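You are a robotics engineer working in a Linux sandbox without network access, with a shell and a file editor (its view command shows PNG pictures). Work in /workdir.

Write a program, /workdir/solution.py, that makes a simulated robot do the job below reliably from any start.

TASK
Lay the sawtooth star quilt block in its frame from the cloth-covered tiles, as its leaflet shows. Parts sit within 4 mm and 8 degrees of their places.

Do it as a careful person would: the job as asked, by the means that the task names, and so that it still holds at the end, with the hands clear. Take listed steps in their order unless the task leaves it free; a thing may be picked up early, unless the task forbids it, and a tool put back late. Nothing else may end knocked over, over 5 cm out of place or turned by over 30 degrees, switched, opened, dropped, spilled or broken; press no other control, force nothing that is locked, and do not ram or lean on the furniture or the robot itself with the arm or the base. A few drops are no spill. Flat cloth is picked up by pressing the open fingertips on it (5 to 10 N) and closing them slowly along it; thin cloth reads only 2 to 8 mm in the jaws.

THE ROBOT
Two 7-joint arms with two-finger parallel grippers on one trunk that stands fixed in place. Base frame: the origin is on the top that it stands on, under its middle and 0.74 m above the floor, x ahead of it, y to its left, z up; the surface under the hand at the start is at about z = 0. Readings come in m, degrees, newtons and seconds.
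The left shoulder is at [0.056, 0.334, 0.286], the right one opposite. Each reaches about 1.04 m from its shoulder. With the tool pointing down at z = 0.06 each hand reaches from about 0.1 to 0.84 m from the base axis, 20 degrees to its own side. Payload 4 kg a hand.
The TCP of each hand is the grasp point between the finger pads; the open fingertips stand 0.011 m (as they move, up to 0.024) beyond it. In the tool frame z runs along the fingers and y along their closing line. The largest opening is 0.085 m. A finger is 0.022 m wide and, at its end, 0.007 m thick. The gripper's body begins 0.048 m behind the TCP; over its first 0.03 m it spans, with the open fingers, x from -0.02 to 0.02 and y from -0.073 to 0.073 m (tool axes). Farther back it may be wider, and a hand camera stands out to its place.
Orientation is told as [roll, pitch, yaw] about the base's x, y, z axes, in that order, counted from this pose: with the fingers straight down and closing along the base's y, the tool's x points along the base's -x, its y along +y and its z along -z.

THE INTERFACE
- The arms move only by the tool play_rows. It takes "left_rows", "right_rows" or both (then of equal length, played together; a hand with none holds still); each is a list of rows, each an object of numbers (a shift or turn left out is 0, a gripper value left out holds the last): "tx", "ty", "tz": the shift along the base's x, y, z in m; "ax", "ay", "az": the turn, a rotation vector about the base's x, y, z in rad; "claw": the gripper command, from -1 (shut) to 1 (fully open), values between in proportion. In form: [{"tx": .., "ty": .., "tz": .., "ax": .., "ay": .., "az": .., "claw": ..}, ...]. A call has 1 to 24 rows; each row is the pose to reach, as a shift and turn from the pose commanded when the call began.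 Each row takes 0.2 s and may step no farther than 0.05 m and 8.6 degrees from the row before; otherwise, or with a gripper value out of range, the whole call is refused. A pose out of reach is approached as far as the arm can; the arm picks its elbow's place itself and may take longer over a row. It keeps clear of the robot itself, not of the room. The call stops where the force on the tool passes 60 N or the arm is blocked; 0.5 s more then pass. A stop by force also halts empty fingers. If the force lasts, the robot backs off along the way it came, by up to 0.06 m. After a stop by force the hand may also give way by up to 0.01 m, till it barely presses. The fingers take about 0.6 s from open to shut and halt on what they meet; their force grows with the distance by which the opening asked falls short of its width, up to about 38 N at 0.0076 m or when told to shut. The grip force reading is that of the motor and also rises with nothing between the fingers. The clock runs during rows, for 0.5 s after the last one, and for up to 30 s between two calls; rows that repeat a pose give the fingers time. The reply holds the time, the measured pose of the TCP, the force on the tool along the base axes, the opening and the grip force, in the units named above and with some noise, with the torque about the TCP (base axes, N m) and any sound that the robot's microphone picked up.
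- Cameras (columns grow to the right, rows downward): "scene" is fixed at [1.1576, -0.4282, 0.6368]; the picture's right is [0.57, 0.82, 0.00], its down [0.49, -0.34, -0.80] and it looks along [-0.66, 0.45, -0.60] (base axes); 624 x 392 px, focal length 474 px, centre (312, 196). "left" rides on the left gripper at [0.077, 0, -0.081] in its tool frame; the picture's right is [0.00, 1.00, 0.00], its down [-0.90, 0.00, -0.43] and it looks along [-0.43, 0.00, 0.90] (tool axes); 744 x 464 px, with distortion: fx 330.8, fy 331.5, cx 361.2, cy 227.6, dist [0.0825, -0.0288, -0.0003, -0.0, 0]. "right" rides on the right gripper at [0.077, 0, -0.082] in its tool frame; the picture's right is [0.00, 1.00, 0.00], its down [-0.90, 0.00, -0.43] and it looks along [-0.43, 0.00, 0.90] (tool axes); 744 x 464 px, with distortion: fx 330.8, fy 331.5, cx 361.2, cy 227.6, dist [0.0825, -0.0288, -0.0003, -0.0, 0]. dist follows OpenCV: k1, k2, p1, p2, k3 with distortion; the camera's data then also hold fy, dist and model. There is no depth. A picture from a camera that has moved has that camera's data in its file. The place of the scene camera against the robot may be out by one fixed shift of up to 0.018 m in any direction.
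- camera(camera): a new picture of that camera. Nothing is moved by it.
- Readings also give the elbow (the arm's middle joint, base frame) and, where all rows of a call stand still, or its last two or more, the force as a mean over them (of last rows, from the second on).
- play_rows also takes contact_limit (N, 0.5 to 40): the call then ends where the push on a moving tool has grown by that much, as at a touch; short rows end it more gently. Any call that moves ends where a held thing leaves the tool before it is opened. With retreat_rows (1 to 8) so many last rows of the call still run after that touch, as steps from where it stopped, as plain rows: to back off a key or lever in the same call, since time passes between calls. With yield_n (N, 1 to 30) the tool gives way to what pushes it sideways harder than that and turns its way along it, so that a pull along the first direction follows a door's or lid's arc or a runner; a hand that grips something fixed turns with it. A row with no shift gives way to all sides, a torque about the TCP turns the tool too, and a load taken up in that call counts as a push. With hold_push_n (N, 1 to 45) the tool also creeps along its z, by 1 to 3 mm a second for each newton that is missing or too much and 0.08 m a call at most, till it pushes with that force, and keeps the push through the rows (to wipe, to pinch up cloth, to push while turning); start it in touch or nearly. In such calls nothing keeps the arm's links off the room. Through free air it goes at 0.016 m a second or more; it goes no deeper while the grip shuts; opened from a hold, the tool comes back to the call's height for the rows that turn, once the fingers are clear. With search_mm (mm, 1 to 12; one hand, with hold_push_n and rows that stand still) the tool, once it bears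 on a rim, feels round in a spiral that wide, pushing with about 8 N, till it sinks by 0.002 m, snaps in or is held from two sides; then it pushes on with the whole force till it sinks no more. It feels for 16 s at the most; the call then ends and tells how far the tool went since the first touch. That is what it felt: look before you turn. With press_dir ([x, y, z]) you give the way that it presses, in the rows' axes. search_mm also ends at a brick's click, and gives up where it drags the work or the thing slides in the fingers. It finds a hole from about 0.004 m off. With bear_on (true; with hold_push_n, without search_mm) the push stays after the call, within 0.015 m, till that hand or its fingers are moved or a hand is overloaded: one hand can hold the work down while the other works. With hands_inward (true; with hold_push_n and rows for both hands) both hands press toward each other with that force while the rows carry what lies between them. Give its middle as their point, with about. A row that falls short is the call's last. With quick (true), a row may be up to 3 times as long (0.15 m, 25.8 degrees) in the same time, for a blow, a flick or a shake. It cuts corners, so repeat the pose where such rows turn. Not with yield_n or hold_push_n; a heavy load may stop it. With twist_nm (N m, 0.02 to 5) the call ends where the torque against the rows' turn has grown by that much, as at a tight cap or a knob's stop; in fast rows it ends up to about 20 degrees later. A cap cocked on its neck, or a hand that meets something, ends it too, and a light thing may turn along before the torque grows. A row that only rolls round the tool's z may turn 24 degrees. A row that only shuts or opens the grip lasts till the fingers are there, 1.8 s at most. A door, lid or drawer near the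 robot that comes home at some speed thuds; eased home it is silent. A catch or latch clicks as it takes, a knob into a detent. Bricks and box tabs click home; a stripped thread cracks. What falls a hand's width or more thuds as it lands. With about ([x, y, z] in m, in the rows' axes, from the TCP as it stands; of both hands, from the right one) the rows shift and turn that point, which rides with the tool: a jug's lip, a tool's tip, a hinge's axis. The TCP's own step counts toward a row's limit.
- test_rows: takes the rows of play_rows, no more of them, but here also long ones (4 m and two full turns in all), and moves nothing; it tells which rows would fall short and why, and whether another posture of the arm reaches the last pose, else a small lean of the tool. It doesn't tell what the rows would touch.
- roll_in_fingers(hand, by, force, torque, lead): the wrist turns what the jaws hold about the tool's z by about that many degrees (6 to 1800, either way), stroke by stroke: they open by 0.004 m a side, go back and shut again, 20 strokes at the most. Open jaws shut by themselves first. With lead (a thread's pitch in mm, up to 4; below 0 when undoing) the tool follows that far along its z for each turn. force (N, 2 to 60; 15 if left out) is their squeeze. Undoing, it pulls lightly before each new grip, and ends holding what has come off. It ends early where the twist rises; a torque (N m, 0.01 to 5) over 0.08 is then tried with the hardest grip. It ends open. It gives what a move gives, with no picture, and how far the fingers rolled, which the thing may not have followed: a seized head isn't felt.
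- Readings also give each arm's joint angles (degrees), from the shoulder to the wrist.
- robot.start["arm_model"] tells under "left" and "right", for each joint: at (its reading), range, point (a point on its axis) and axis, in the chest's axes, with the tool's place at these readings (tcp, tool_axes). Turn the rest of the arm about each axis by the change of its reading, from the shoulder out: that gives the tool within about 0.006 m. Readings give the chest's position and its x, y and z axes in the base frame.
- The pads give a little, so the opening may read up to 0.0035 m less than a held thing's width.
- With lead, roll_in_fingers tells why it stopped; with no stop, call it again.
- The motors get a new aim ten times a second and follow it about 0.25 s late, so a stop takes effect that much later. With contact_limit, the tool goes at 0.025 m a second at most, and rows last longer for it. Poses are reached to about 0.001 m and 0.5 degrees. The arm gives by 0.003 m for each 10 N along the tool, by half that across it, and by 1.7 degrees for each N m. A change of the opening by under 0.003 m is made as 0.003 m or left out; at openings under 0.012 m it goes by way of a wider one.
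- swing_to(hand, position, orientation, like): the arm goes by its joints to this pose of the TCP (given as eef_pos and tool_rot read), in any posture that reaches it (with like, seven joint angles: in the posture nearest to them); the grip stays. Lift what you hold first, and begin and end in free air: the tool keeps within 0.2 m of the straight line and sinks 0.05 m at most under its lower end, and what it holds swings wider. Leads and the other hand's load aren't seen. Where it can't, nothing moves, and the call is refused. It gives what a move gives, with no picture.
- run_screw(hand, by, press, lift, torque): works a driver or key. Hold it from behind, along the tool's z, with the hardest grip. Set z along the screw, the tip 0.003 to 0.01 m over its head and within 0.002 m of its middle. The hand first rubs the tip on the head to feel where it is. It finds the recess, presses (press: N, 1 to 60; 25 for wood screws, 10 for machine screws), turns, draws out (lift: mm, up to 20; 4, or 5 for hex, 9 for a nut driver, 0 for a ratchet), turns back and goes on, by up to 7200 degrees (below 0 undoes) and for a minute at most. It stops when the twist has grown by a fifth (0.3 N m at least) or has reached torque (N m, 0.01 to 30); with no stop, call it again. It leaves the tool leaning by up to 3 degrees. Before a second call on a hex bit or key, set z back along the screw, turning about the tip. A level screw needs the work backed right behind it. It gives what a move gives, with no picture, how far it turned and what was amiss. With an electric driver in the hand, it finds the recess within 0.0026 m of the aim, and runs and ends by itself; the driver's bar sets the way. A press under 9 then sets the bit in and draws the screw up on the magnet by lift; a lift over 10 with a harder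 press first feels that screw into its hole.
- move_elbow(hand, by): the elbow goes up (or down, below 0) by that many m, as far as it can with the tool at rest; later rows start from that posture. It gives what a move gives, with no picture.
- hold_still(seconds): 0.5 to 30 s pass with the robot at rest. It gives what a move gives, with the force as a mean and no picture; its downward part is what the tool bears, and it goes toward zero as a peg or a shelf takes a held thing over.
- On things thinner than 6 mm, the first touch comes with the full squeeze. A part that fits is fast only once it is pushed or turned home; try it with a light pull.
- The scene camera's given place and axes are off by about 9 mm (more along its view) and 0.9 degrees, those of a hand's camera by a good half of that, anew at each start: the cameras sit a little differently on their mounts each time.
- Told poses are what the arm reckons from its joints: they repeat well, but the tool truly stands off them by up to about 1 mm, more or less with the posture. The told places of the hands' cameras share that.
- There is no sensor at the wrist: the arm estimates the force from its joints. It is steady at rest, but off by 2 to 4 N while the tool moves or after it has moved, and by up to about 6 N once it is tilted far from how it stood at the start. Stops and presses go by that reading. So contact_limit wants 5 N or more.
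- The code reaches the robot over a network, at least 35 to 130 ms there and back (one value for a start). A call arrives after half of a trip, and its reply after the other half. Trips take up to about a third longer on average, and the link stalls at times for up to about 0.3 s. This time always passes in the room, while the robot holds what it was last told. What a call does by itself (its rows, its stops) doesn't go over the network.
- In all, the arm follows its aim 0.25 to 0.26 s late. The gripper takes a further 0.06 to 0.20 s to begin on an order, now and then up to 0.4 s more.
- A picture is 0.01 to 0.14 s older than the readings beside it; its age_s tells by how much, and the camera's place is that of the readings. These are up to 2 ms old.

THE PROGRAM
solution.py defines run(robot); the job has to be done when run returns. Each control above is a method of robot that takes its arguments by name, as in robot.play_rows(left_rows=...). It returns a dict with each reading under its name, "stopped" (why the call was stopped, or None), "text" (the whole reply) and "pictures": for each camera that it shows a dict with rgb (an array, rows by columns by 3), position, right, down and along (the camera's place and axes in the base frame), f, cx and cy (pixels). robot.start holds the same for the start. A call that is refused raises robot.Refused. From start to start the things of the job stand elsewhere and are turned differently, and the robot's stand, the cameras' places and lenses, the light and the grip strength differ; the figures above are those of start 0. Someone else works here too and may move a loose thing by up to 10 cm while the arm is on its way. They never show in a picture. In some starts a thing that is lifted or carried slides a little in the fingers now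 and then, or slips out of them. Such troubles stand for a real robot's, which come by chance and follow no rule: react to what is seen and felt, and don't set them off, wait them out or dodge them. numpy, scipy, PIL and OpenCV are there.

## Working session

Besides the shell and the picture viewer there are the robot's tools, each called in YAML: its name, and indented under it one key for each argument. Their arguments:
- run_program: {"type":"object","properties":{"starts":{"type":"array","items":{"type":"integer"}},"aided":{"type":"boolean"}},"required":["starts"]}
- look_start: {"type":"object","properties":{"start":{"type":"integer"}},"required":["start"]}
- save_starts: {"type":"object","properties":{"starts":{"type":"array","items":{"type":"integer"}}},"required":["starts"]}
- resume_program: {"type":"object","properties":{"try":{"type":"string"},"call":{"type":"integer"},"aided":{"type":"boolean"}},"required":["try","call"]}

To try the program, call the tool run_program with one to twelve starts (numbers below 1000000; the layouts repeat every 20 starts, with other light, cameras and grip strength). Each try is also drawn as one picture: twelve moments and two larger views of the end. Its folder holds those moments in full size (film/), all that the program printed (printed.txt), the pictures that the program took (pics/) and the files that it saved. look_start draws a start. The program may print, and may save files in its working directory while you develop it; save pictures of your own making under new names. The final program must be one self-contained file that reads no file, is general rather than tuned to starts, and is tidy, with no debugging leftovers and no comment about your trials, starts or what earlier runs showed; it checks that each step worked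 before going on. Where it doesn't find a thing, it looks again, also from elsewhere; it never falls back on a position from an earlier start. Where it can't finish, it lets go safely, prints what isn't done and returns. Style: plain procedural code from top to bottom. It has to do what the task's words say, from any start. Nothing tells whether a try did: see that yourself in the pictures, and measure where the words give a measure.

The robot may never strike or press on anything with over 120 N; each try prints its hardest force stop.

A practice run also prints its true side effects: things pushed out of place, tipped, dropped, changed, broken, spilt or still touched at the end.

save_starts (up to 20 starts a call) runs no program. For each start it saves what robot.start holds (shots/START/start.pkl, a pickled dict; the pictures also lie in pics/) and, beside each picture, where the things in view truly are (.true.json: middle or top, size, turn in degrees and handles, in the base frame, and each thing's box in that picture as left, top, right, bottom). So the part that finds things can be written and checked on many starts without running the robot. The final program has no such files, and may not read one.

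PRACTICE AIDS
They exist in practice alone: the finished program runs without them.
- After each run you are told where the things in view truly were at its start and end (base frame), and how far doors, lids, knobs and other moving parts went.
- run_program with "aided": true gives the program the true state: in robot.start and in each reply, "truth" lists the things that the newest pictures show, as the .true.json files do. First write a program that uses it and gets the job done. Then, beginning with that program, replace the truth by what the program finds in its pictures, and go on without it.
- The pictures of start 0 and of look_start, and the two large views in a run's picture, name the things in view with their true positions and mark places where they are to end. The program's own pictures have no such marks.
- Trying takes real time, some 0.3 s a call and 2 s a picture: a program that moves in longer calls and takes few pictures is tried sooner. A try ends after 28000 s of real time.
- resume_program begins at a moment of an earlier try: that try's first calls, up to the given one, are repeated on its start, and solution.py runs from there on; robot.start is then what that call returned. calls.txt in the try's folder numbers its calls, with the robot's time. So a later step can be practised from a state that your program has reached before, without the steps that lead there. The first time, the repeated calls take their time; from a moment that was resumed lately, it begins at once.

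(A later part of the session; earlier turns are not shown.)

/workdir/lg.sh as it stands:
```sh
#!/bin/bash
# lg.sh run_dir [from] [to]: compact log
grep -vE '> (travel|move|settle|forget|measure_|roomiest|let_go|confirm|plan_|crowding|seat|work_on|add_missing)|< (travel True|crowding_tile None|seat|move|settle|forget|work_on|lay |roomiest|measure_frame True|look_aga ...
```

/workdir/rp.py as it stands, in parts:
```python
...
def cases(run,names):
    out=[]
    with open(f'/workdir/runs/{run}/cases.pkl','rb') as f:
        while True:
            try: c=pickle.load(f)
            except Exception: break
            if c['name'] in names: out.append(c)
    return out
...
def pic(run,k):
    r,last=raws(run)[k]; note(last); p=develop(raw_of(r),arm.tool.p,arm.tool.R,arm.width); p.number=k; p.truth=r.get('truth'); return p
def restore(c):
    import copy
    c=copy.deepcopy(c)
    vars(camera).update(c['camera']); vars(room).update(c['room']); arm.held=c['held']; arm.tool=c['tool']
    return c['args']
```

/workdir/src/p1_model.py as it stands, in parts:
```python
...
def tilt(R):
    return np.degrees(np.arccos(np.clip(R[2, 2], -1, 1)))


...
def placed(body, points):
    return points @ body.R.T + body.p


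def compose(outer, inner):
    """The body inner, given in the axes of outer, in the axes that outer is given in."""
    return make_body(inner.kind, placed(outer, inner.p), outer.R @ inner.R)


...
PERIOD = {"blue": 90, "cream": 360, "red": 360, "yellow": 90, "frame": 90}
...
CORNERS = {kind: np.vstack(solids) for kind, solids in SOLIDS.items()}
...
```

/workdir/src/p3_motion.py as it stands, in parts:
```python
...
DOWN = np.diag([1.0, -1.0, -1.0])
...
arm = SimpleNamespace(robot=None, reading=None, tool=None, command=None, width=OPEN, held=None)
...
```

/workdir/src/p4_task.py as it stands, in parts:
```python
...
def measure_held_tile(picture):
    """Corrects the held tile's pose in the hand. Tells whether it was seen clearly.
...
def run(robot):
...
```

run_program:
  starts: [0,2,5,6,7,8]
  aided: true

```text
start 0: the program ran to its end; ended at 498 s after 336 calls; force stops 0; side effects: none; picture: runs/008_start0/film.png
truly, at the start (base frame, m): block frame middle [0.54, 0.035, 0.016], turned 0.0 degrees; large square tile middle [0.715, 0.09, 0.021], turned 6.0 degrees; small square tile middle [0.265, 0.119, 0.021], turned 36.0 degrees; large triangle tile middle [0.715, -0.012, 0.021], turned -6.0 degrees; small triangle tile middle [0.081, 0.178, 0.017], turned 177.0 degrees; small triangle tile middle [0.226, -0.135, 0.013], turned 27.0 degrees; small square tile middle [0.179, 0.187, 0.018], turned -22.0 degrees; large triangle tile middle [0.861, -0.043, 0.021], turned -126.0 degrees; small triangle tile middle [0.261, 0.042, 0.021], turned 7.0 degrees; small triangle tile middle [0.472, -0.093, 0.021], turned -12.0 degrees; small square tile middle [0.326, 0.131, 0.021], turned -11.0 degrees; large triangle tile middle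 [0.882, 0.059, 0.021], turned 161.0 degrees; small triangle tile middle [0.329, 0.042, 0.021], turned 14.0 degrees; small triangle tile middle [0.379, -0.112, 0.019], turned 146.0 degrees; small square tile middle [0.409, 0.136, 0.021], turned 148.0 degrees; large triangle tile middle [0.85, 0.126, 0.021], turned -3.0 degrees
truly, at the end (base frame, m): block frame middle [0.54, 0.036, 0.016], turned 0.0 degrees; large square tile middle [0.715, 0.09, 0.021], turned 6.0 degrees; small square tile middle [0.483, -0.022, 0.028], turned 0.0 degrees; large triangle tile middle [0.539, -0.023, 0.028], turned 0.0 degrees; small triangle tile middle [0.082, 0.178, 0.017], turned 179.0 degrees; small triangle tile middle [0.56, 0.094, 0.028], turned 89.0 degrees; small square tile middle [0.598, 0.093, 0.028], turned -90.0 degrees; large triangle tile middle [0.54, 0.094, 0.028], turned -180.0 degrees; small triangle tile middle [0.482, 0.016, 0.028], turned 90.0 degrees; small triangle tile middle [0.521, 0.094, 0.028], turned 0.0 degrees; small square tile middle [0.598, -0.022, 0.028], turned 0.0 degrees; large triangle tile middle [0.483, 0.036, 0.028], turned -90.0 degrees; small triangle tile middle [0.598, 0.016, 0.028], turned 0.0 degrees; small triangle tile middle [0.482, 0.055, 0.028], turned -180.0 degrees; small square tile middle [0.482, 0.093, 0.028], turned -180.0 degrees; large triangle tile middle [0.598, 0.036, 0.028], turned 90.0 degrees
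Setback: the fingers did not shut on the tile as they should
Setback: there is no free spot to set the tile down
Setback: there is no free spot to set the tile down
Setback: there is no free spot to set the tile down
Setback: there is no free spot to set the tile down
Setback: there is no free spot to set the tile down
Setback: there is no free spot to set the tile down
Setback: there is no free spot to set the tile down
Setback: there is no free spot to set the tile down
Setback: there is no free spot to set the tile down
Setback: there is no free spot to set the tile down
Setback: there is no free spot to set the tile down
Setback: there is no free spot to set the tile down
Setback: there is no free spot to set the tile down
Setback: there is no free spot to set the tile down
Not done. Tiles not in place: red, yellow

start 2: the program ran to its end; ended at 512 s after 377 calls; force stops 0; side effects: none; picture: runs/008_start2/film.png
truly, at the start (base frame, m): block frame middle [0.551, 0.075, 0.016], turned 101.0 degrees; large square tile middle [0.715, 0.09, 0.021], turned 6.0 degrees; small square tile middle [0.103, 0.007, 0.019], turned -80.0 degrees; large triangle tile middle [0.811, 0.053, 0.021], turned 28.0 degrees; small triangle tile middle [0.084, 0.167, 0.0], turned 71.0 degrees; small triangle tile middle [0.165, -0.073, 0.021], turned -61.0 degrees; small square tile middle [0.308, 0.169, 0.021], turned 14.0 degrees; large triangle tile middle [0.864, -0.06, 0.021], turned 78.0 degrees; small triangle tile middle [0.245, 0.099, 0.021], turned -122.0 degrees; small triangle tile middle [0.288, -0.271, 0.013], turned -132.0 degrees; small square tile middle [0.323, 0.11, 0.021], turned 6.0 degrees; large triangle tile middle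 [0.794, 0.142, 0.021], turned -98.0 degrees; small triangle tile middle [0.329, 0.042, 0.021], turned 14.0 degrees; small triangle tile middle [0.312, -0.131, 0.012], turned -144.0 degrees; small square tile middle [0.392, 0.11, 0.021], turned 15.0 degrees; large triangle tile middle [0.879, 0.143, 0.021], turned 60.0 degrees
truly, at the end (base frame, m): block frame middle [0.552, 0.077, 0.016], turned 101.0 degrees; large square tile middle [0.553, 0.077, 0.028], turned 101.0 degrees; small square tile middle [0.597, 0.145, 0.028], turned -170.0 degrees; large triangle tile middle [0.563, 0.02, 0.028], turned 11.0 degrees; small triangle tile middle [0.605, 0.108, 0.028], turned -79.0 degrees; small triangle tile middle [0.561, 0.138, 0.028], turned 100.0 degrees; small square tile middle [0.619, 0.031, 0.028], turned 11.0 degrees; large triangle tile middle [0.609, 0.087, 0.028], turned 101.0 degrees; small triangle tile middle [0.492, 0.087, 0.028], turned -169.0 degrees; small triangle tile middle [0.583, 0.024, 0.028], turned -169.0 degrees; small square tile middle [0.506, 0.009, 0.028], turned 11.0 degrees; large triangle tile middle [0.541, 0.134, 0.028], turned -169.0 degrees; small triangle tile middle [0.613, 0.068, 0.028], turned 10.0 degrees; small triangle tile middle [0.543, 0.017, 0.028], turned -79.0 degrees; small square tile middle [0.484, 0.123, 0.028], turned 11.0 degrees; large triangle tile middle [0.495, 0.066, 0.028], turned -79.0 degrees

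start 5: the program ran to its end; ended at 594 s after 418 calls; force stops 0; side effects: none; picture: runs/008_start5/film.png
truly, at the start (base frame, m): block frame middle [0.564, 0.046, 0.016], turned 1.0 degrees; large square tile middle [0.718, 0.119, 0.021], turned 167.0 degrees; small square tile middle [0.199, 0.191, 0.018], turned -73.0 degrees; large triangle tile middle [0.924, 0.051, 0.021], turned 157.0 degrees; small triangle tile middle [0.266, 0.148, 0.021], turned -68.0 degrees; small triangle tile middle [0.341, -0.105, 0.022], turned 37.0 degrees; small square tile middle [0.102, 0.131, 0.019], turned 6.0 degrees; large triangle tile middle [0.824, -0.119, 0.019], turned 91.0 degrees; small triangle tile middle [0.18, 0.068, 0.021], turned 108.0 degrees; small triangle tile middle [0.262, -0.131, 0.017], turned 137.0 degrees; small square tile middle [0.335, 0.115, 0.021], turned -149.0 degrees; large triangle tile middle [0.809, 0.024, 0.021], turned 164.0 degrees; small triangle tile middle [0.329, 0.042, 0.021], turned 14.0 degrees; small triangle tile middle [0.425, -0.183, 0.013], turned -30.0 degrees; small square tile middle [0.431, 0.164, 0.021], turned -166.0 degrees; large triangle tile middle [0.853, 0.195, 0.016], turned 46.0 degrees
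truly, at the end (base frame, m): block frame middle [0.564, 0.047, 0.016], turned 0.0 degrees; large square tile middle [0.565, 0.047, 0.028], turned 91.0 degrees; small square tile middle [0.623, -0.011, 0.028], turned -180.0 degrees; large triangle tile middle [0.506, 0.046, 0.028], turned -90.0 degrees; small triangle tile middle [0.622, 0.067, 0.028], turned -89.0 degrees; small triangle tile middle [0.545, -0.01, 0.028], turned -90.0 degrees; small square tile middle [0.622, 0.105, 0.028], turned -90.0 degrees; large triangle tile middle [0.565, -0.011, 0.028], turned 0.0 degrees; small triangle tile middle [0.506, 0.067, 0.028], turned -179.0 degrees; small triangle tile middle [0.585, -0.01, 0.028], turned -180.0 degrees; small square tile middle [0.507, -0.012, 0.028], turned -180.0 degrees; large triangle tile middle [0.622, 0.047, 0.028], turned 90.0 degrees; small triangle tile middle [0.623, 0.027, 0.028], turned 0.0 degrees; small triangle tile middle [0.506, 0.026, 0.028], turned 91.0 degrees; small square tile middle [0.506, 0.104, 0.028], turned -180.0 degrees; large triangle tile middle [0.564, 0.105, 0.028], turned -179.0 degrees
Setback: the tile slipped out of the fingers
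Setback: the tile slipped out of the fingers
Setback: the tile slipped out of the fingers
Setback: the fingers did not shut on the tile as they should

start 6: the program ran to its end; ended at 656 s after 489 calls; force stops 0; side effects: none; picture: runs/008_start6/film.png
truly, at the start (base frame, m): block frame middle [0.54, 0.035, 0.016], turned 0.0 degrees; large square tile middle [0.715, 0.09, 0.021], turned 6.0 degrees; small square tile middle [0.13, 0.096, 0.021], turned 13.0 degrees; large triangle tile middle [0.801, -0.014, 0.021], turned 104.0 degrees; small triangle tile middle [0.132, 0.009, 0.021], turned -156.0 degrees; small triangle tile middle [0.134, -0.061, 0.021], turned -121.0 degrees; small square tile middle [0.254, 0.11, 0.021], turned -3.0 degrees; large triangle tile middle [0.838, -0.142, 0.013], turned -78.0 degrees; small triangle tile middle [0.261, 0.041, 0.021], turned 7.0 degrees; small triangle tile middle [0.446, -0.108, 0.021], turned -162.0 degrees; small square tile middle [0.487, 0.169, 0.021], turned 57.0 degrees; large triangle tile middle [0.899, 0.044, 0.021], turned 6.0 degrees; small triangle tile middle [0.329, 0.042, 0.021], turned 14.0 degrees; small triangle tile middle [0.273, -0.151, 0.013], turned 112.0 degrees; small square tile middle [0.392, 0.11, 0.021], turned 15.0 degrees; large triangle tile middle [0.802, 0.113, 0.021], turned 67.0 degrees
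truly, at the end (base frame, m): block frame middle [0.54, 0.035, 0.016], turned 0.0 degrees; large square tile middle [0.541, 0.034, 0.028], turned 90.0 degrees; small square tile middle [0.598, 0.092, 0.028], turned -90.0 degrees; large triangle tile middle [0.54, 0.093, 0.028], turned 180.0 degrees; small triangle tile middle [0.561, -0.023, 0.028], turned -180.0 degrees; small triangle tile middle [0.599, 0.055, 0.028], turned -90.0 degrees; small square tile middle [0.483, -0.023, 0.028], turned 0.0 degrees; large triangle tile middle [0.483, 0.036, 0.028], turned -90.0 degrees; small triangle tile middle [0.52, -0.023, 0.028], turned -90.0 degrees; small triangle tile middle [0.483, 0.056, 0.028], turned 179.0 degrees; small square tile middle [0.598, -0.023, 0.028], turned 0.0 degrees; large triangle tile middle [0.598, 0.035, 0.028], turned 90.0 degrees; small triangle tile middle [0.52, 0.093, 0.028], turned 0.0 degrees; small triangle tile middle [0.483, 0.015, 0.028], turned 90.0 degrees; small square tile middle [0.483, 0.093, 0.028], turned -1.0 degrees; large triangle tile middle [0.542, -0.023, 0.028], turned 0.0 degrees
Setback: no blue tile can be taken

start 7: the program ran to its end; ended at 478 s after 334 calls; force stops 0; side effects: none; picture: runs/008_start7/film.png
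truly, at the start (base frame, m): block frame middle [0.54, 0.035, 0.016], turned 0.0 degrees; large square tile middle [0.699, 0.116, 0.021], turned 140.0 degrees; small square tile middle [0.267, 0.191, 0.017], turned -85.0 degrees; large triangle tile middle [0.733, -0.015, 0.021], turned -25.0 degrees; small triangle tile middle [0.154, 0.159, 0.021], turned -169.0 degrees; small triangle tile middle [0.359, -0.135, 0.013], turned -101.0 degrees; small square tile middle [0.103, 0.012, 0.02], turned 139.0 degrees; large triangle tile middle [0.871, -0.069, 0.021], turned 79.0 degrees; small triangle tile middle [0.209, 0.016, 0.021], turned 161.0 degrees; small triangle tile middle [0.248, -0.087, 0.021], turned -10.0 degrees; small square tile middle [0.323, 0.11, 0.021], turned 6.0 degrees; large triangle tile middle [0.94, 0.027, 0.021], turned -142.0 degrees; small triangle tile middle [0.468, 0.166, 0.021], turned -12.0 degrees; small triangle tile middle [0.33, -0.031, 0.021], turned 4.0 degrees; small square tile middle [0.379, 0.158, 0.021], turned -167.0 degrees; large triangle tile middle [0.841, 0.135, 0.021], turned -158.0 degrees
truly, at the end (base frame, m): block frame middle [0.54, 0.035, 0.016], turned 0.0 degrees; large square tile middle [0.541, 0.035, 0.028], turned -180.0 degrees; small square tile middle [0.598, 0.093, 0.028], turned 180.0 degrees; large triangle tile middle [0.542, -0.023, 0.028], turned 0.0 degrees; small triangle tile middle [0.56, -0.022, 0.028], turned 180.0 degrees; small triangle tile middle [0.598, 0.056, 0.028], turned -90.0 degrees; small square tile middle [0.598, -0.022, 0.028], turned -90.0 degrees; large triangle tile middle [0.54, 0.093, 0.028], turned 180.0 degrees; small triangle tile middle [0.482, 0.056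, 0.028], turned -180.0 degrees; small triangle tile middle [0.482, 0.017, 0.028], turned 90.0 degrees; small square tile middle [0.482, -0.023, 0.028], turned 0.0 degrees; large triangle tile middle [0.598, 0.036, 0.028], turned 90.0 degrees; small triangle tile middle [0.52, 0.094, 0.028], turned 1.0 degrees; small triangle tile middle [0.597, 0.015, 0.028], turned 0.0 degrees; small square tile middle [0.483, 0.093, 0.028], turned 180.0 degrees; large triangle tile middle [0.482, 0.036, 0.028], turned -90.0 degrees

start 8: the program ran to its end; ended at 665 s after 493 calls; force stops 0; side effects: none; picture: runs/008_start8/film.png
truly, at the start (base frame, m): block frame middle [0.54, 0.035, 0.016], turned 0.0 degrees; large square tile middle [0.701, 0.078, 0.021], turned 154.0 degrees; small square tile middle [0.19, 0.166, 0.021], turned -49.0 degrees; large triangle tile middle [0.938, 0.047, 0.021], turned -148.0 degrees; small square tile middle [0.353, -0.017, 0.021], turned 10.0 degrees; large triangle tile middle [0.937, -0.044, 0.021], turned -61.0 degrees; small square tile middle [0.45, 0.164, 0.021], turned 102.0 degrees; large triangle tile middle [0.803, 0.017, 0.021], turned 52.0 degrees; small triangle tile middle [0.329, 0.042, 0.021], turned 14.0 degrees; small square tile middle [0.345, 0.109, 0.021], turned -42.0 degrees; large triangle tile middle [0.835, 0.108, 0.021], turned 6.0 degrees; small triangle tile middle [0.395, 0.17, 0.021], turned 0.0 degrees; small triangle tile middle [0.428, -0.189, 0.013], turned -86.0 degrees; star block leaflet middle [0.576, 0.304, 0.133], turned 0.0 degrees; star block project board middle [0.54, 0.035, 0.004], turned 0.0 degrees
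truly, at the end (base frame, m): block frame middle [0.539, 0.034, 0.016], turned 0.0 degrees; large square tile middle [0.539, 0.035, 0.028], turned 90.0 degrees; small square tile middle [0.597, 0.092, 0.028], turned -90.0 degrees; large triangle tile middle [0.539, 0.092, 0.028], turned -180.0 degrees; small triangle tile middle [0.481, 0.054, 0.028], turned -180.0 degrees; small triangle tile middle [0.559, 0.093, 0.028], turned 89.0 degrees; small square tile middle [0.483, -0.024, 0.028], turned 1.0 degrees; large triangle tile middle [0.481, 0.035, 0.028], turned -90.0 degrees; small triangle tile middle [0.481, 0.014, 0.028], turned 90.0 degrees; small triangle tile middle [0.56, -0.024, 0.028], turned -180.0 degrees; small square tile middle [0.481, 0.092, 0.028], turned 90.0 degrees; large triangle tile middle [0.54, -0.023, 0.028], turned 0.0 degrees; small triangle tile middle [0.519, 0.092, 0.028], turned 0.0 degrees; small triangle tile middle [0.597, 0.054, 0.028], turned -90.0 degrees; small square tile middle [0.598, -0.024, 0.028], turned -90.0 degrees; large triangle tile middle [0.597, 0.035, 0.028], turned 90.0 degrees
```

```bash
cd /workdir; grep -h "real sec" runs/008_start*/log.txt; ./lg.sh 008_start0 355 470 210 | head -70
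```

```text
[  498.5 n 336 pic 75] real seconds 1053.2076797485352
[  511.8 n 377 pic 85] real seconds 1109.1328020095825
[  593.9 n 418 pic 93] real seconds 1219.3906235694885
[  656.4 n 489 pic117] real seconds 1414.8209064006805
[  478.0 n 334 pic 77] real seconds 1035.534131526947
[  664.6 n 493 pic112] real seconds 1448.4948592185974
[ 357.5 n 250 pic 60] < take_hold True red(322.9,32.6,8.0 yaw13.8 tilt0.0 q0.98) held p[0.1, 0.2, 35.9] r[137.7, 115.8, -0.3] world red(322.9,32.6,8.0 yaw13.8 tilt0.0) w12.7
[ 359.1 n 251 pic 60] > lay red(49.1,-26.9,7.0 yaw0.0 tilt0.0)
[ 361.4 n 254 pic 61] < measure_held_tile True held p[-0.1, -0.6, 36.0] r[137.6, 115.9, -0.3] world red(588.5,6.8,55.3 yaw-0.1 tilt0.2) w12.7
[ 368.3 n 258 pic 61] < let_go red(589.8,7.3,14.8 yaw-0.1 tilt0.1) 
[ 368.3 n 259 pic 62] < confirm None red(590.3,9.5,16.0 yaw-0.6 tilt3.0 q0.83) inframe red(50.7,-25.7,8.0 yaw-0.5 tilt3.0)
[ 368.3 n 259 pic 62] < plan_laying [tool(0.0,0.0,36.1 yaw100 lean0),red(-26.9,-49.1,7.0 yaw-90.0 tilt0.0)] cpu1.1
[ 368.3 n 259 pic 62] > take_hold red(310.2,-41.6,8.1 yaw-7.7 tilt0.0 q0.82) tool(0.0,0.0,36.1 yaw100 lean0)
[ 377.0 n 264 pic 63] < take_hold True red(310.6,-42.2,8.0 yaw-7.9 tilt0.0 q0.99) held p[-0.1, -0.3, 36.1] r[115.3, 138.1, -0.1] world red(310.6,-42.2,8.0 yaw-7.9 tilt0.0) w12.7
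[ 378.6 n 265 pic 63] > lay red(-26.9,-49.1,7.0 yaw-90.0 tilt0.0)
[ 381.6 n 268 pic 64] < measure_held_tile True held p[-0.7, -0.1, 36.1] r[116.2, 137.4, -0.1] world red(512.6,-14.0,56.2 yaw-89.3 tilt0.2) w12.7
[ 388.6 n 272 pic 64] < let_go red(512.6,-14.6,14.9 yaw-90.1 tilt0.1) 
[ 388.6 n 273 pic 65] < confirm None red(512.7,-14.4,15.0 yaw-90.5 tilt0.0 q0.88) inframe red(-26.9,-49.9,7.0 yaw-90.3 tilt0.0)
[ 388.6 n 273 pic 65] < plan_laying [tool(0.0,0.0,36.1 yaw30 lean0),red(-49.1,-26.9,7.0 yaw90.0 tilt0.0)] 
[ 388.6 n 273 pic 65] > take_hold red(253.4,33.3,8.1 yaw7.1 tilt0.0 q0.89) tool(0.0,0.0,36.1 yaw30 lean0)
[ 396.9 n 278 pic 66] < take_hold True red(253.1,32.7,8.0 yaw6.9 tilt0.0 q0.97) held p[-0.0, -0.2, 35.6] r[173.8, 46.6, 0.3] world red(253.1,32.7,8.0 yaw6.9 tilt0.0) w12.7
[ 398.4 n 279 pic 66] > lay red(-49.1,-26.9,7.0 yaw90.0 tilt0.0)
[ 401.5 n 282 pic 67] < measure_held_tile True held p[0.3, -0.1, 35.6] r[173.7, 46.9, 0.3] world red(490.9,9.0,55.4 yaw89.7 tilt0.2) w12.7
[ 408.5 n 286 pic 67] < let_go red(489.5,8.0,15.2 yaw89.6 tilt0.1) 
[ 408.5 n 287 pic 68] < confirm None red(489.2,8.3,15.0 yaw90.0 tilt0.0 q0.99) inframe red(-50.4,-26.8,7.0 yaw90.4 tilt0.0)
[ 408.5 n 287 pic 68] < plan_laying [tool(1.8,2.2,37.6 yaw50 lean10),red(26.9,49.1,7.0 yaw90.0 tilt0.0)] 
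[ 408.5 n 287 pic 68] > take_hold red(221.5,-144.4,1.5 yaw26.5 tilt0.9 q0.90) tool(1.8,2.2,37.6 yaw50 lean10)
[ 416.4 n 292 pic 69] < take_hold True red(221.7,-145.6,0.0 yaw27.0 tilt0.0 q0.97) held p[3.6, -0.2, 37.3] r[-158.7, -74.0, 14.2] world red(221.7,-145.6,0.0 yaw27.0 tilt0.0) w12.7
[ 417.9 n 293 pic 69] > lay red(26.9,49.1,7.0 yaw90.0 tilt0.0)
[ 421.0 n 296 pic 70] < measure_held_tile True held p[3.1, -0.0, 37.4] r[-158.6, -74.1, 14.2] world red(567.6,83.8,55.6 yaw89.3 tilt0.2) w12.7
[ 428.0 n 300 pic 70] < let_go red(567.8,85.0,14.8 yaw90.2 tilt0.2) 
[ 428.0 n 301 pic 71] < confirm None red(566.9,86.6,15.4 yaw90.1 tilt1.1 q0.95) inframe red(26.9,51.2,7.4 yaw90.0 tilt1.1)
[ 428.0 n 301 pic 71] > inspect red(95.8,169.5,14.3 yaw-1.7 tilt106.1 q0.86)
[ 437.6 n 310 pic 74] < add_missing_tiles None 17 tiles: yellow(714.9,89.7,8.5 yaw5.8 tilt0.0 q0.84) red(94.3,169.9,13.0 yaw-2.5 tilt106.8 q0.76) cpu3.5
[ 437.6 n 310 pic 74] < plan_laying None 
[ 437.6 n 310 pic 74] < plan_restaging tool(37.5,-0.5,4.0 yaw100 lean90) cpu2.0
[ 437.6 n 310 pic 74] > take_hold red(94.3,169.9,13.0 yaw-2.5 tilt106.8 q0.76) tool(37.5,-0.5,4.0 yaw100 lean90)
[ 437.6 n 311 pic 74] test_rows: right hand would fall short: row 2, 3, 4, 5 (row 2: the arm would meet the robot's body; short by 0.009 m and 4.0 degrees; no clear posture reaches the last pose from here; it d
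[ 437.6 n 312 pic 74] test_rows: right hand would fall short: row 3, 4, 5, 6, 7, 8 (row 3: the arm would meet the other arm; short by 0.004 m and 2.0 degrees; no clear posture reaches the last pose from here; i
[ 437.6 n 313 pic 74] test_rows: right hand would fall short: row 16, 17 (row 16: the arm would meet the robot's body; short by 0.031 m and 6.0 degrees; no clear posture reaches the last pose from here; it does
[ 437.6 n 313 pic 74] < travel False tool(85.8,157.8,119.1 yaw80 lean10)
[ 437.6 n 313 pic 74] < take_hold False red(94.3,169.9,13.0 yaw-2.5 tilt106.8 q0.76) 
[ 437.6 n 313 pic 74] < plan_laying None 
[ 437.6 n 313 pic 74] < plan_restaging tool(36.0,-6.3,4.0 yaw80 lean90) cpu2.1
[ 437.6 n 313 pic 74] > take_hold red(94.3,169.9,13.0 yaw-2.5 tilt106.8 q0.76) tool(36.0,-6.3,4.0 yaw80 lean90)
[ 452.2 n 318 pic 75] < take_hold True red(94.9,170.6,15.7 yaw1.7 tilt109.0 q0.61) held p[-0.6, 3.8, 36.7] r[73.7, 61.7, -61.8] world red(94.9,170.6,15.7 yaw1.7 tilt109.0) w9.1
[ 453.8 n 319 pic 75] > set_down
[ 453.8 n 319 pic 75] < travel False tool(79.4,164.9,103.0 yaw92 lean21)
[ 453.8 n 319 pic 75] < travel False tool(79.4,164.9,103.0 yaw92 lean21)
[ 453.8 n 319 pic 75] < travel False tool(79.4,164.9,103.0 yaw92 lean21)
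[ 453.8 n 319 pic 75] < travel False tool(79.4,164.9,103.0 yaw92 lean21)
[ 453.8 n 319 pic 75] < travel False tool(79.4,164.9,103.0 yaw92 lean21)
[ 453.8 n 319 pic 75] < travel False tool(79.4,164.9,103.0 yaw92 lean21)
[ 453.8 n 319 pic 75] ! set_down Setback: there is no free spot to set the tile down
[ 453.8 n 319 pic 75] ! work_on Setback: there is no free spot to set the tile down
[ 453.8 n 319 pic 75] > recover
[ 456.5 n 320 pic 75] > set_down
[ 456.5 n 320 pic 75] < travel False tool(79.4,164.9,103.1 yaw92 lean21)
[ 456.5 n 320 pic 75] < travel False tool(79.4,164.9,103.1 yaw92 lean21)
[ 456.5 n 320 pic 75] < travel False tool(79.4,164.9,103.1 yaw92 lean21)
[ 456.5 n 320 pic 75] < travel False tool(79.4,164.9,103.1 yaw92 lean21)
[ 456.5 n 320 pic 75] < travel False tool(79.4,164.9,103.1 yaw92 lean21)
[ 456.5 n 320 pic 75] < travel False tool(79.4,164.9,103.1 yaw92 lean21)
[ 456.5 n 320 pic 75] ! set_down Setback: there is no free spot to set the tile down
[ 456.5 n 320 pic 75] ! recover Setback: there is no free spot to set the tile down
[ 456.5 n 320 pic 75] > recover
[ 459.2 n 321 pic 75] > set_down
[ 459.2 n 321 pic 75] < travel False tool(79.4,164.9,103.1 yaw92 lean21)
[ 459.2 n 321 pic 75] < travel False tool(79.4,164.9,103.1 yaw92 lean21)
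[ 459.2 n 321 pic 75] < travel False tool(79.4,164.9,103.1 yaw92 lean21)
[ 459.2 n 321 pic 75] < travel False tool(79.4,164.9,103.1 yaw92 lean21)
[ 459.2 n 321 pic 75] < travel False tool(79.4,164.9,103.1 yaw92 lean21)
[ 459.2 n 321 pic 75] < travel False tool(79.4,164.9,103.1 yaw92 lean21)
[ 459.2 n 321 pic 75] ! set_down Setback: there is no free spot to set the tile down
[ 459.2 n 321 pic 75] ! recover Setback: there is no free spot to set the tile down
[ 459.2 n 321 pic 75] > recover
```

```bash
cd /workdir && cat > ev.sh <<'EOF'
#!/bin/bash
# ev.sh run...: only the unusual events
for r in "$@"; do echo "=== $r"; ./lg.sh $r 50 9999 ${W:-175} | grep -vE '> (take_hold|lay |recover)|< (plan_laying \[|plan_restaging t|let_go|take_hold True|measure_held_tile True|confirm|withdraw|nudge|add_missing|measure_block)|! (lay|work_on|move|travel|set_down)|^\[ *[0-9.]* n *[0-9]* pic *[0-9]*\] (blue|red|cream|yellow)|END|withdraw|real sec|stop: touch|measure_block' ; done
EOF
chmod +x ev.sh; ./ev.sh 008_start2 008_start5 008_start6 008_start7 008_start8
```

```text
=== 008_start2
[ 196.1 n 145 pic 36] < plan_laying None 
[ 205.4 n 151 pic 37] > set_down
[ 396.8 n 287 pic 66] > inspect red(97.8,162.5,12.4 yaw115.9 tilt89.0 q0.92)
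[ 406.2 n 296 pic 69] < plan_laying None 
[ 406.2 n 297 pic 69] test_rows: right hand would fall short: row 2, 3, 4, 5, 6, 7, 8, 9, 10, 11, 12 (row 2: the arm would meet the other arm; short by 0.003 m and 11.0 degree
[ 406.2 n 298 pic 69] test_rows: right hand would fall short: row 3, 4, 5, 6, 7, 8, 9, 10, 11, 12, 13 (row 3: the arm would meet the other arm; short by 0.005 m and 17.0 degre
[ 406.2 n 299 pic 69] test_rows: right hand would fall short: row 1, 2, 3, 4, 5, 6, 7, 8, 9, 10, 11, 12, 13, 14 (row 1: the arm would meet the other arm; short by 0.005 m and 
[ 406.2 n 299 pic 69] < travel False tool(78.4,175.5,119.1 yaw140 lean25)
[ 406.2 n 299 pic 69] < take_hold False red(95.9,162.7,10.2 yaw115.9 tilt90.5 q0.82) 
[ 406.2 n 299 pic 69] < plan_laying None 
[ 421.1 n 305 pic 70] > set_down
[ 431.4 n 312 pic 72] > look_again [0.4879, -0.1822, 0.0053]
[ 436.1 n 319 pic 74] test_rows: right hand would fall short: row 13, 14, 15, 16 (row 13: joint 6, 7 at its end (1 is at the shoulder); short by 0.001 m and 67.0 degrees; anot
[ 436.1 n 320 pic 74] test_rows: right hand would fall short: row 14, 15, 16, 17, 18 (row 14: joint 6, 7 at its end (1 is at the shoulder); short by 0.001 m and 67.0 degrees; 
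[ 436.1 n 321 pic 74] test_rows: right hand would fall short: row 13, 14, 15, 16, 17 (row 13: joint 6, 7 at its end (1 is at the shoulder); short by 0.001 m and 66.0 degrees; 
[ 436.1 n 321 pic 74] < travel False tool(480.5,-179.5,168.2 yaw160 lean10)
[ 436.1 n 321 pic 74] < take_hold False red(490.8,-182.9,0.1 yaw71.5 tilt0.0 q0.99) 
[ 436.1 n 322 pic 74] test_rows: right hand would fall short: row 13, 14, 15, 16, 17, 18 (row 13: joint 7 at its end (1 is at the shoulder); short by 0.001 m and 74.0 degrees;
[ 436.1 n 323 pic 74] test_rows: right hand would fall short: row 14, 15, 16, 17, 18, 19, 20 (row 14: joint 6, 7 at its end (1 is at the shoulder); short by 0.001 m and 74.0 d
[ 436.1 n 324 pic 74] test_rows: right hand would fall short: row 13, 14, 15, 16, 17, 18, 19 (row 13: joint 6, 7 at its end (1 is at the shoulder); short by 0.0 m and 74.0 deg
[ 436.1 n 324 pic 74] < travel False tool(480.5,-179.5,168.2 yaw160 lean10)
[ 436.1 n 324 pic 74] < take_hold False red(490.8,-182.9,0.1 yaw71.5 tilt0.0 q0.99) 
[ 436.1 n 325 pic 74] test_rows: right hand would fall short: row 13, 14 (row 13: joint 6, 7 at its end (1 is at the shoulder); short by 0.003 m and 68.0 degrees; another post
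[ 436.1 n 326 pic 74] test_rows: right hand would fall short: row 14, 15, 16 (row 14: joint 6, 7 at its end (1 is at the shoulder); short by 0.001 m and 68.0 degrees; another 
[ 436.1 n 327 pic 74] test_rows: right hand would fall short: row 13, 14, 15 (row 13: joint 6, 7 at its end (1 is at the shoulder); short by 0.001 m and 68.0 degrees; another 
[ 436.1 n 327 pic 74] < travel False tool(480.5,-179.5,168.2 yaw160 lean10)
[ 436.1 n 327 pic 74] < take_hold False red(490.8,-182.9,0.1 yaw71.5 tilt0.0 q0.99) 
=== 008_start5
[ 128.2 n 96 pic 25] test_rows: right hand would fall short: row 14 (row 14: joint 7 at its end (1 is at the shoulder); short by 0.002 m and 17.0 degrees; another posture of t
[ 128.2 n 97 pic 25] test_rows: right hand would fall short: row 15, 16 (row 15: joint 7 at its end (1 is at the shoulder); short by 0.001 m and 18.0 degrees; another posture 
[ 128.2 n 98 pic 25] test_rows: right hand would fall short: row 14, 15, 16 (row 14: joint 7 at its end (1 is at the shoulder); short by 0.003 m and 22.0 degrees; another post
[ 128.2 n 98 pic 25] < travel False tool(93.9,134.4,99.2 yaw84 lean22)
[ 128.2 n 98 pic 25] > set_down
[ 133.2 n 102 pic 26] stop: stopped in row 5 (right hand): the held thing left the tool; the commanded pose is now the measured one F [1.6, 1.3, 0.9] at [0.5527, -0.1815, 0.07
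[ 137.7 n 104 pic 26] > look_again [0.5486, -0.1799, 0.048]
[ 186.0 n 139 pic 34] < plan_laying None 
[ 196.8 n 145 pic 35] > set_down
[ 254.9 n 182 pic 43] < plan_laying None 
[ 266.0 n 188 pic 44] > set_down
[ 266.0 n 190 pic 44] stop: stopped in row 3 (right hand): the held thing left the tool; the commanded pose is now the measured one F [0.9, 3.1, -0.3] at [0.8687, 0.0227, 0.09
[ 269.0 n 191 pic 44] > look_again [0.8844, 0.0251, 0.0749]
[ 274.5 n 197 pic 46] < plan_laying None 
[ 284.0 n 203 pic 47] > set_down
[ 308.8 n 219 pic 50] stop: stopped in row 5 (right hand): the held thing left the tool; the commanded pose is now the measured one F [1.3, 1.1, 0.3] at [0.5156, -0.0099, 0.09
[ 312.0 n 220 pic 50] > look_again [0.5157, -0.0101, 0.0665]
[ 400.4 n 287 pic 65] ! take_hold Setback: the fingers did not shut on the tile as they should
[ 403.4 n 289 pic 65] > look_again [0.3224, 0.0331, 0.0189]
[ 494.7 n 352 pic 79] test_rows: right hand would fall short: row 13 (row 13: the arm would meet the robot's body; short by 0.004 m and 30.0 degrees; another posture of the ar
[ 494.7 n 353 pic 79] test_rows: right hand would fall short: row 14, 15 (row 14: the arm would meet the robot's body; short by 0.003 m and 36.0 degrees; another posture of th
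[ 494.7 n 354 pic 79] test_rows: right hand would fall short: row 14 (row 14: the arm would meet the robot's body; short by 0.006 m and 30.0 degrees; another posture of the ar
[ 494.7 n 354 pic 79] < travel False tool(596.6,-3.2,103.5 yaw-10 lean3)
[ 494.7 n 354 pic 79] < take_hold False red(256.0,152.4,8.0 yaw-67.6 tilt0.0 q0.94) 
=== 008_start6
[ 308.4 n 228 pic 53] > set_down
[ 480.6 n 361 pic 82] > set_down
[ 560.5 n 422 pic 97] > inspect blue(481.6,93.7,12.6 yaw89.5 tilt1.0 q0.61)
[ 581.1 n 431 pic100] < plan_laying None 
[ 581.1 n 431 pic100] < plan_restaging None 
[ 581.1 n 431 pic100] > look_again [0.4735, 0.0794, 0.103]
[ 592.8 n 437 pic102] > inspect blue(483.8,92.2,24.0 yaw89.1 tilt178.3 q0.00)
[ 613.6 n 452 pic107] > inspect red(591.8,8.2,15.8 yaw0.1 tilt4.2 q0.68)
=== 008_start7
[ 206.1 n 147 pic 36] < plan_laying None 
[ 217.5 n 153 pic 37] > set_down
[ 274.6 n 190 pic 45] > inspect red(512.8,87.9,16.2 yaw0.4 tilt5.3 q0.52)
=== 008_start8
[ 154.4 n 120 pic 31] > look_again [0.8345, 0.1051, 0.008]
[ 160.3 n 126 pic 33] < take_hold False cream(834.5,105.1,8.0 yaw6.2 tilt0.0 q0.00) 
[ 204.7 n 155 pic 39] < plan_laying None 
[ 215.1 n 161 pic 40] > set_down
[ 394.6 n 289 pic 67] test_rows: right hand would fall short: row 14, 15 (row 14: joint 7 at its end (1 is at the shoulder); short by 0.001 m and 11.0 degrees; another posture
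[ 394.6 n 290 pic 67] test_rows: right hand would fall short: row 14, 15, 16 (row 14: joint 7 at its end (1 is at the shoulder); short by 0.001 m and 11.0 degrees; another pos
[ 394.6 n 291 pic 67] test_rows: right hand would fall short: row 14, 15 (row 14: joint 7 at its end (1 is at the shoulder); short by 0.0 m and 10.0 degrees; another posture o
[ 394.6 n 291 pic 67] < travel False tool(257.3,-114.9,100.9 yaw98 lean5)
[ 394.6 n 291 pic 67] > set_down
[ 425.2 n 315 pic 73] stop: None F [-5.5, 1.0, 5.9] at [0.5879, 0.0076, 0.0556]
[ 566.7 n 416 pic 94] > set_down
```

```bash
cd /workdir && f(){ awk -v a=$2 -v b=$3 '{t=$2; if ($1!="[") t=substr($1,2); if (t+0>=a && t+0<=b) print}' runs/$1/log.txt | grep -v "> " | sed -e 's/  */ /g' -e 's/ cpu0\.[0-9]//' | cut -c1-190; echo; }; f 008_start6 303 309; f 008_start6 476 481; f 008_start8 560 567; f 008_start8 421 430;  f 008_start5 394 401; grep -B9 "did not shut" runs/008_start0/log.txt | head -10 | cut -c1-200
```

```text
[ 303.5 n 223 pic 52] < move None tool(490.9,5.1,90.3 yaw69 lean3) F[0.8, -0.4, -0.8]
[ 304.5 n 225 pic 52] < travel True tool(490.5,4.9,89.9 yaw69 lean3)
[ 304.5 n 226 pic 53] < measure_held_tile True held p[2.8, 0.3, 35.8] r[176.9, -32.4, -3.2] world red(491.1,5.5,54.0 yaw89.3 tilt1.2) w12.9
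[ 304.5 n 226 pic 53] < measure_frame True frame(540.9,34.1,8.0 yaw0.0 tilt0.0)
[ 304.5 n 227 pic 53] stop: stopped in row 10 (right hand): the force on the tool changed by as much as was asked; the commanded pose now lies on the row's line, as far along as the tool got
[ 307.3 n 227 pic 53] < move None tool(491.1,6.5,56.0 yaw69 lean2) F[1.1, -2.0, -0.1]
[ 308.4 n 228 pic 53] < move None tool(490.5,6.4,92.5 yaw69 lean2) F[0.1, -1.0, -0.8]

[ 476.8 n 358 pic 81] < travel True tool(589.5,66.8,94.1 yaw89 lean14)
[ 476.8 n 359 pic 82] < measure_held_tile True held p[3.2, 0.3, 38.8] r[-1.6, -165.7, 0.2] world red(589.7,60.4,55.7 yaw-89.9 tilt0.2) w12.9
[ 476.8 n 359 pic 82] < measure_frame True frame(541.0,34.3,8.0 yaw-0.1 tilt0.0)
[ 476.8 n 360 pic 82] stop: stopped in row 10 (right hand): the force on the tool changed by as much as was asked; the commanded pose now lies on the row's line, as far along as the tool got
[ 479.5 n 360 pic 82] < move None tool(588.5,67.5,61.7 yaw89 lean14) F[-0.9, -2.0, 0.9]
[ 480.6 n 361 pic 82] < move None tool(587.8,67.1,94.6 yaw89 lean14) F[0.2, -1.5, -0.6]

[ 561.3 n 410 pic 93] < move None tool(492.6,2.7,66.2 yaw90 lean16) F[-0.8, -2.3, -0.9]
[ 562.2 n 411 pic 93] < move None tool(492.7,2.4,92.8 yaw90 lean16) F[-0.7, -2.0, -0.9]
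[ 563.2 n 413 pic 93] < travel True tool(491.2,0.7,92.1 yaw90 lean16)
[ 563.2 n 414 pic 94] < measure_held_tile True held p[-5.2, -0.6, 36.0] r[-178.0, -0.0, -24.7] world red(490.7,5.6,56.1 yaw89.6 tilt0.1) w12.7
[ 563.2 n 414 pic 94] < measure_frame True frame(539.5,33.7,8.0 yaw-0.0 tilt0.0)
[ 563.2 n 415 pic 94] stop: stopped in row 9 (right hand): the force on the tool changed by as much as was asked; the commanded pose now lies on the row's line, as far along as the tool got 
[ 565.7 n 415 pic 94] < move None tool(493.3,3.0,65.4 yaw90 lean16) F[-1.6, -1.1, -1.5]
[ 566.7 n 416 pic 94] < move None tool(493.0,2.3,92.6 yaw90 lean16) F[-1.2, -1.0, -0.4]

[ 421.3 n 310 pic 72] < move None tool(589.2,9.6,92.0 yaw90 lean1) F[-0.1, -1.0, -1.8]
[ 422.3 n 312 pic 72] < travel True tool(588.2,7.9,91.2 yaw90 lean0)
[ 422.3 n 313 pic 73] < measure_held_tile True held p[-1.5, 0.3, 36.8] r[125.9, 125.4, 3.8] world red(588.5,6.4,54.4 yaw0.6 tilt3.3) w12.7
[ 422.3 n 313 pic 73] < measure_frame True frame(539.2,34.5,8.0 yaw0.1 tilt0.0)
[ 425.2 n 314 pic 73] < move None tool(587.3,8.1,55.5 yaw90 lean3) F[-2.5, 0.6, 2.2]
[ 425.2 n 315 pic 73] stop: None F [-5.5, 1.0, 5.9] at [0.5879, 0.0076, 0.0556]
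[ 426.4 n 315 pic 73] < move None tool(587.9,7.6,55.6 yaw90 lean3) F[-5.5, 1.0, 5.9]
[ 429.9 n 317 pic 73] < move None tool(587.4,4.9,105.8 yaw90 lean3) F[-0.4, -2.3, -0.6]
[ 429.9 n 317 pic 73] < let_go red(588.3,8.1,18.8 yaw0.1 tilt0.2)
[ 429.9 n 318 pic 74] < measure_frame True frame(539.7,34.0,8.0 yaw-0.0 tilt0.0)
[ 429.9 n 318 pic 74] < confirm None red(587.7,10.7,14.4 yaw-1.3 tilt4.6 q0.74) inframe red(48.1,-23.2,6.4 yaw-1.2 tilt4.6)
[ 429.9 n 318 pic 74] < seat None
[ 429.9 n 318 pic 74] < lay None
[ 429.9 n 318 pic 74] < work_on None cpu1.9
[ 429.9 n 318 pic 74] < plan_laying [tool(-0.0,-2.8,37.6 yaw90 lean10),red(49.1,-26.9,7.0 yaw0.0 tilt0.0)] cpu1.2

[ 395.4 n 284 pic 64] < travel True tool(322.6,33.1,94.3 yaw14 lean0)
[ 398.9 n 286 pic 65] < move None tool(322.4,33.2,43.9 yaw14 lean0) F[1.4, 1.6, 0.6]
[ 400.4 n 287 pic 65] ! take_hold Setback: the fingers did not shut on the tile as they should
[ 400.4 n 287 pic 65] ! work_on Setback: the fingers did not shut on the tile as they should

[   99.7 n  75 pic 21]   > crowding_tile [blue(-57.0,-57.0,7.0 yaw0.0 tilt0.0),blue(57.0,57.0,7.0 yaw180.0 tilt0.0)]
[   99.7 n  75 pic 21]   < crowding_tile None  cpu0.0
[   99.7 n  75 pic 21]   > plan_laying blue(264.5,119.8,8.1 yaw36.6 tilt0.0 q0.89) [blue(-57.0,-57.0,7.0 yaw0.0 tilt0.0),blue(57.0,57.0,7.0 yaw180.0 tilt0.0)]
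[   99.7 n  75 pic 21]   < plan_laying [tool(0.0,0.0,36.1 yaw120 lean0),blue(-57.0,-57.0,7.0 yaw0.0 tilt0.0)]  cpu1.0
[   99.7 n  75 pic 21]   > take_hold blue(264.5,119.8,8.1 yaw36.6 tilt0.0 q0.89) tool(0.0,0.0,36.1 yaw120 lean0)
[   99.7 n  75 pic 21]     > travel tool(264.5,119.8,94.2 yaw157 lean0) 0.021
[  103.7 n  77 pic 21]     < travel True tool(263.9,120.2,94.3 yaw156 lean0) cpu0.0
[  103.7 n  78 pic 22]     > move tool(265.2,119.1,74.1 yaw156 lean0) tool(265.2,119.1,44.1 yaw156 lean0)
[  107.0 n  79 pic 22]     < move None tool(265.3,118.7,43.5 yaw156 lean0) F[0.1, -0.8, 2.3] cpu0.0
[  108.6 n  80 pic 22]   ! take_hold Setback: the fingers did not shut on the tile as they should
```

```bash
cd /workdir && cat > t25.py <<'EOF'
# in-hand truth against the grasp's expectation and the fit
import sys
exec(open('rp.py').read())
names={'large square tile':'yellow','small square tile':'blue','small triangle tile':'red','large triangle tile':'cream'}
def mid(b): return placed(b,(CORNERS[b.kind].min(0)+CORNERS[b.kind].max(0))/2)
def err(b,t):
    return np.round((mid(b)-t['centre'])*1e3,1), round((np.degrees(np.arctan2(b.R[1,0],b.R[0,0]))-t['yaw']+PERIOD[b.kind]/2)%PERIOD[b.kind]-PERIOD[b.kind]/2,1), round(tilt(b.R),1)
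for run in sys.argv[1:]:
    E=[]
    for c in cases(run,['measure_held_tile']):
        restore(c); p=pic(run,c['args'][0]); e=compose(p.tool,arm.held)
        T=[t for t in p.truth or [] if names.get(t['name'])==e.kind and np.linalg.norm(mid(e)-t['centre'])<0.02]
        ok=measure_held_tile(p); f=compose(p.tool,arm.held)
        if not T:
            if not ok: print(run,p.number,e.kind,'no truth',ok)
            continue
        a,b=err(e,T[0]),err(f,T[0]); E.append([*a[0],a[1],*b[0],b[1]])
        if not ok or np.abs(b[0]).max()>1.6 or abs(b[1])>1.5 or abs(b[2]-T[0]['tilt'])>2.5 or np.abs(a[0]).max()>2 or abs(a[1])>2 or abs(a[2]-T[0]['tilt'])>2.5:
            print(run,p.number,e.kind,f'lean{tilt(DOWN@arm.held.R):.0f}',ok,'expected',*a,'| fit',*b,'| true tilt',T[0]['tilt'])
    print(run,len(E),'mean',np.round(np.mean(E,0),1),'sd',np.round(np.std(E,0),1))
EOF
timeout 500 python t25.py 008_start{0,2,5} > v/o1.txt & timeout 500 python t25.py 008_start{6,7,8} > v/o2.txt; wait; cat v/o1.txt v/o2.txt
```

```text
008_start0 44 red lean4 True expected [-0.4 -0.4 -0.5] -0.3 0.0 | fit [ 0.9 -1.  -1. ] 0.8 3.9 | true tilt 0
008_start0 13 mean [-0.1 -0.4 -0.  -0.2 -0.2 -0.4 -0.1 -0.2] sd [0.5 0.4 0.4 0.2 0.7 0.5 0.5 0.4]
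008_start2 26 blue lean33 True expected [-0.1 -0.9  1.1] -0.2 0.2 | fit [ 0.1 -0.5  0.2] -0.5 3.5 | true tilt 0
008_start2 62 red lean0 True expected [ 1.2 -0.3 -0.1] 1.0 0.2 | fit [ 1.3 -1.8 -0.1] -0.2 0.2 | true tilt 0
008_start2 65 red lean25 True expected [ 1.2 -0.6  0.2] 0.1 0.2 | fit [-0.2 -0.3  1.3] 1.8 5.6 | true tilt 0
008_start2 17 mean [ 0.3 -0.1  0.1  0.   0.2  0.1  0.1 -0. ] sd [0.6 0.4 0.5 0.3 0.6 0.7 0.4 0.6]
008_start5 23 blue lean10 True expected [0.4 0.  0.2] 7.4 0.3 | fit [ 0.2 -0.2  0.2] 0.5 0.3 | true tilt 1
008_start5 30 blue lean15 True expected [0.5 0.6 0. ] 0.2 0.4 | fit [ 0.2  1.4 -1.2] 0.6 4.7 | true tilt 0
008_start5 36 cream lean51 True expected [-0.1 -0.2 -0.8] 2.0 0.0 | fit [ 0.1 -0.4  0. ] -0.1 3.9 | true tilt 3
008_start5 75 red lean25 True expected [-0.2 -0.6  1.1] -0.6 0.2 | fit [0.1 0.1 1.1] 1.1 5.0 | true tilt 2
008_start5 78 red lean3 True expected [-0.3  1.  -0.1] -0.6 0.1 | fit [-2.4  0.7 -2.7] -0.6 2.9 | true tilt 1
008_start5 84 red lean1 True expected [ 0.2 -0.5  0.3] 0.2 0.1 | fit [-0.7 -2.3 -2.3] 0.4 0.9 | true tilt 0
008_start5 18 mean [-0.1  0.1  0.1  0.4 -0.3  0.1 -0.3  0.1] sd [0.3 0.5 0.5 1.8 0.7 0.9 0.9 0.5]
008_start6 17 blue lean4 True expected [ 0.1 -0.6  0.1] 7.0 0.2 | fit [-0.8 -0.6 -0.2] 0.6 4.1 | true tilt 0
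008_start6 23 blue lean10 True expected [ 0.  -1.6 -0.1] 5.0 0.1 | fit [ 0.2 -1.6 -0.1] 0.2 0.1 | true tilt 0
008_start6 38 cream lean23 True expected [-0.1 -0.8 -0. ] 0.1 0.1 | fit [ 1.5 -1.8  1.7] 0.3 3.5 | true tilt 0
008_start6 76 red lean14 True expected [ 0.1 -0.8 -0.1] -0.1 0.0 | fit [-1.6 -0.9 -2. ] 0.3 3.7 | true tilt 0
008_start6 79 red lean14 True expected [ 0.8 -1.5  0.3] -0.1 0.2 | fit [ 0.6 -3.2 -1.7] 0.0 4.3 | true tilt 0
008_start6 80 red lean14 True expected [ 0.8 -2.4 -1.4] -0.0 0.1 | fit [ 1.  -2.3 -1.4] 0.7 0.1 | true tilt 4
008_start6 81 red lean14 True expected [ 0.7 -2.3 -1.4] 0.2 0.1 | fit [ 0.8 -2.2 -1.4] 0.6 0.2 | true tilt 4
008_start6 82 red lean14 True expected [ 1.5 -2.  -1.3] 1.1 0.2 | fit [ 1.3 -2.2 -1.3] 1.1 0.2 | true tilt 4
008_start6 83 red lean14 True expected [-0.5 -3.2 -1.6] 0.2 0.2 | fit [-0.4 -3.2 -1.6] 0.1 0.2 | true tilt 4
008_start6 21 mean [ 0.4 -1.1 -0.3  0.5  0.5 -1.2 -0.4  0.2] sd [0.5 0.9 0.6 1.9 0.8 0.9 0.8 0.4]
008_start7 56 red lean0 True expected [1.2 1.1 3.6] -0.1 0.3 | fit [1.  0.9 3.6] -0.7 0.2 | true tilt 0
008_start7 62 red lean14 True expected [0.5 0.6 0. ] 0.6 0.2 | fit [-0.1 -1.3 -1.1] 0.1 3.9 | true tilt 0
008_start7 17 mean [ 0.5 -0.2  0.2 -0.  -0.2 -0.2  0.1 -0.1] sd [0.7 0.5 0.9 0.4 0.8 0.6 1.  0.3]
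008_start8 23 blue lean17 True expected [0.  0.1 0. ] 0.1 0.2 | fit [-1.1 -0.5 -1.1] -2.0 7.3 | true tilt 0
008_start8 50 red lean4 True expected [0.5 3.4 5.2] 0.0 0.2 | fit [0.4 0.4 0.9] 0.6 4.2 | true tilt 3
008_start8 53 red lean0 True expected [ 0.3 -0.2  1.8] -0.1 0.2 | fit [1.1 0.1 1.8] -0.1 0.2 | true tilt 1
008_start8 62 red lean0 True expected [-0.5 -0.3  2.1] 0.1 0.2 | fit [ 0.1 -1.3  2.1] 0.6 0.2 | true tilt 0
008_start8 68 red lean24 True expected [0.9 0.9 1.6] 0.1 0.2 | fit [-0.  -1.8 -1. ] -0.6 3.4 | true tilt 1
008_start8 73 red lean3 True expected [-0.   1.5  4.2] 0.2 0.2 | fit [0.1 0.8 3. ] 0.6 3.3 | true tilt 0
008_start8 76 red lean27 True expected [0.2 2.3 0.9] -1.0 0.2 | fit [ 0.3  1.4 -1.4] 1.0 17.0 | true tilt 12
008_start8 82 red lean14 True expected [-0.8  0.1  0.3] -0.8 0.2 | fit [-2.7  0.  -1.6] -0.7 3.8 | true tilt 0
008_start8 85 red lean23 True expected [ 1.2 -0.7 -0.2] -0.1 0.1 | fit [ 1.6 -1.4 -0.8] -0.8 3.7 | true tilt 0
008_start8 88 red lean26 True expected [ 0.9 -1.4 -0.7] -0.2 0.1 | fit [ 1.6 -0.7 -0.2] -1.7 6.3 | true tilt 0
008_start8 91 red lean16 True expected [-0.6  2.7  5.5] -0.8 0.1 | fit [-0.5  4.4  6. ] -1.6 5.9 | true tilt 2
008_start8 92 red lean16 True expected [-0.4  3.5  6.2] -1.1 0.2 | fit [-0.8  3.3  6.3] 0.0 0.2 | true tilt 4
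008_start8 93 red lean16 True expected [-0.7  3.9  5.8] -0.2 0.3 | fit [-0.6  3.3  5.8] -0.2 0.3 | true tilt 1
008_start8 94 red lean16 True expected [-0.6  3.1  7.1] 0.8 0.1 | fit [-0.8  2.2  7.1] 0.6 0.1 | true tilt 2
008_start8 95 red lean18 True expected [-2.4  2.7  6.7] 0.1 0.3 | fit [-1.   1.5  2.9] 0.1 1.9 | true tilt 5
008_start8 103 red lean2 True expected [-0.2  2.1  3.2] 0.0 0.2 | fit [-0.1 -0.5 -0. ] -1.5 2.3 | true tilt 3
008_start8 106 red lean3 True expected [-0.5  2.4  2.8] -0.1 0.1 | fit [ 0.3 -0.4  0.6] -0.1 7.3 | true tilt 7
008_start8 32 mean [-0.3  0.8  1.6 -0.2 -0.2  0.3  0.9 -0.2] sd [0.7 1.5 2.5 0.4 0.8 1.4 2.3 0.7]
```

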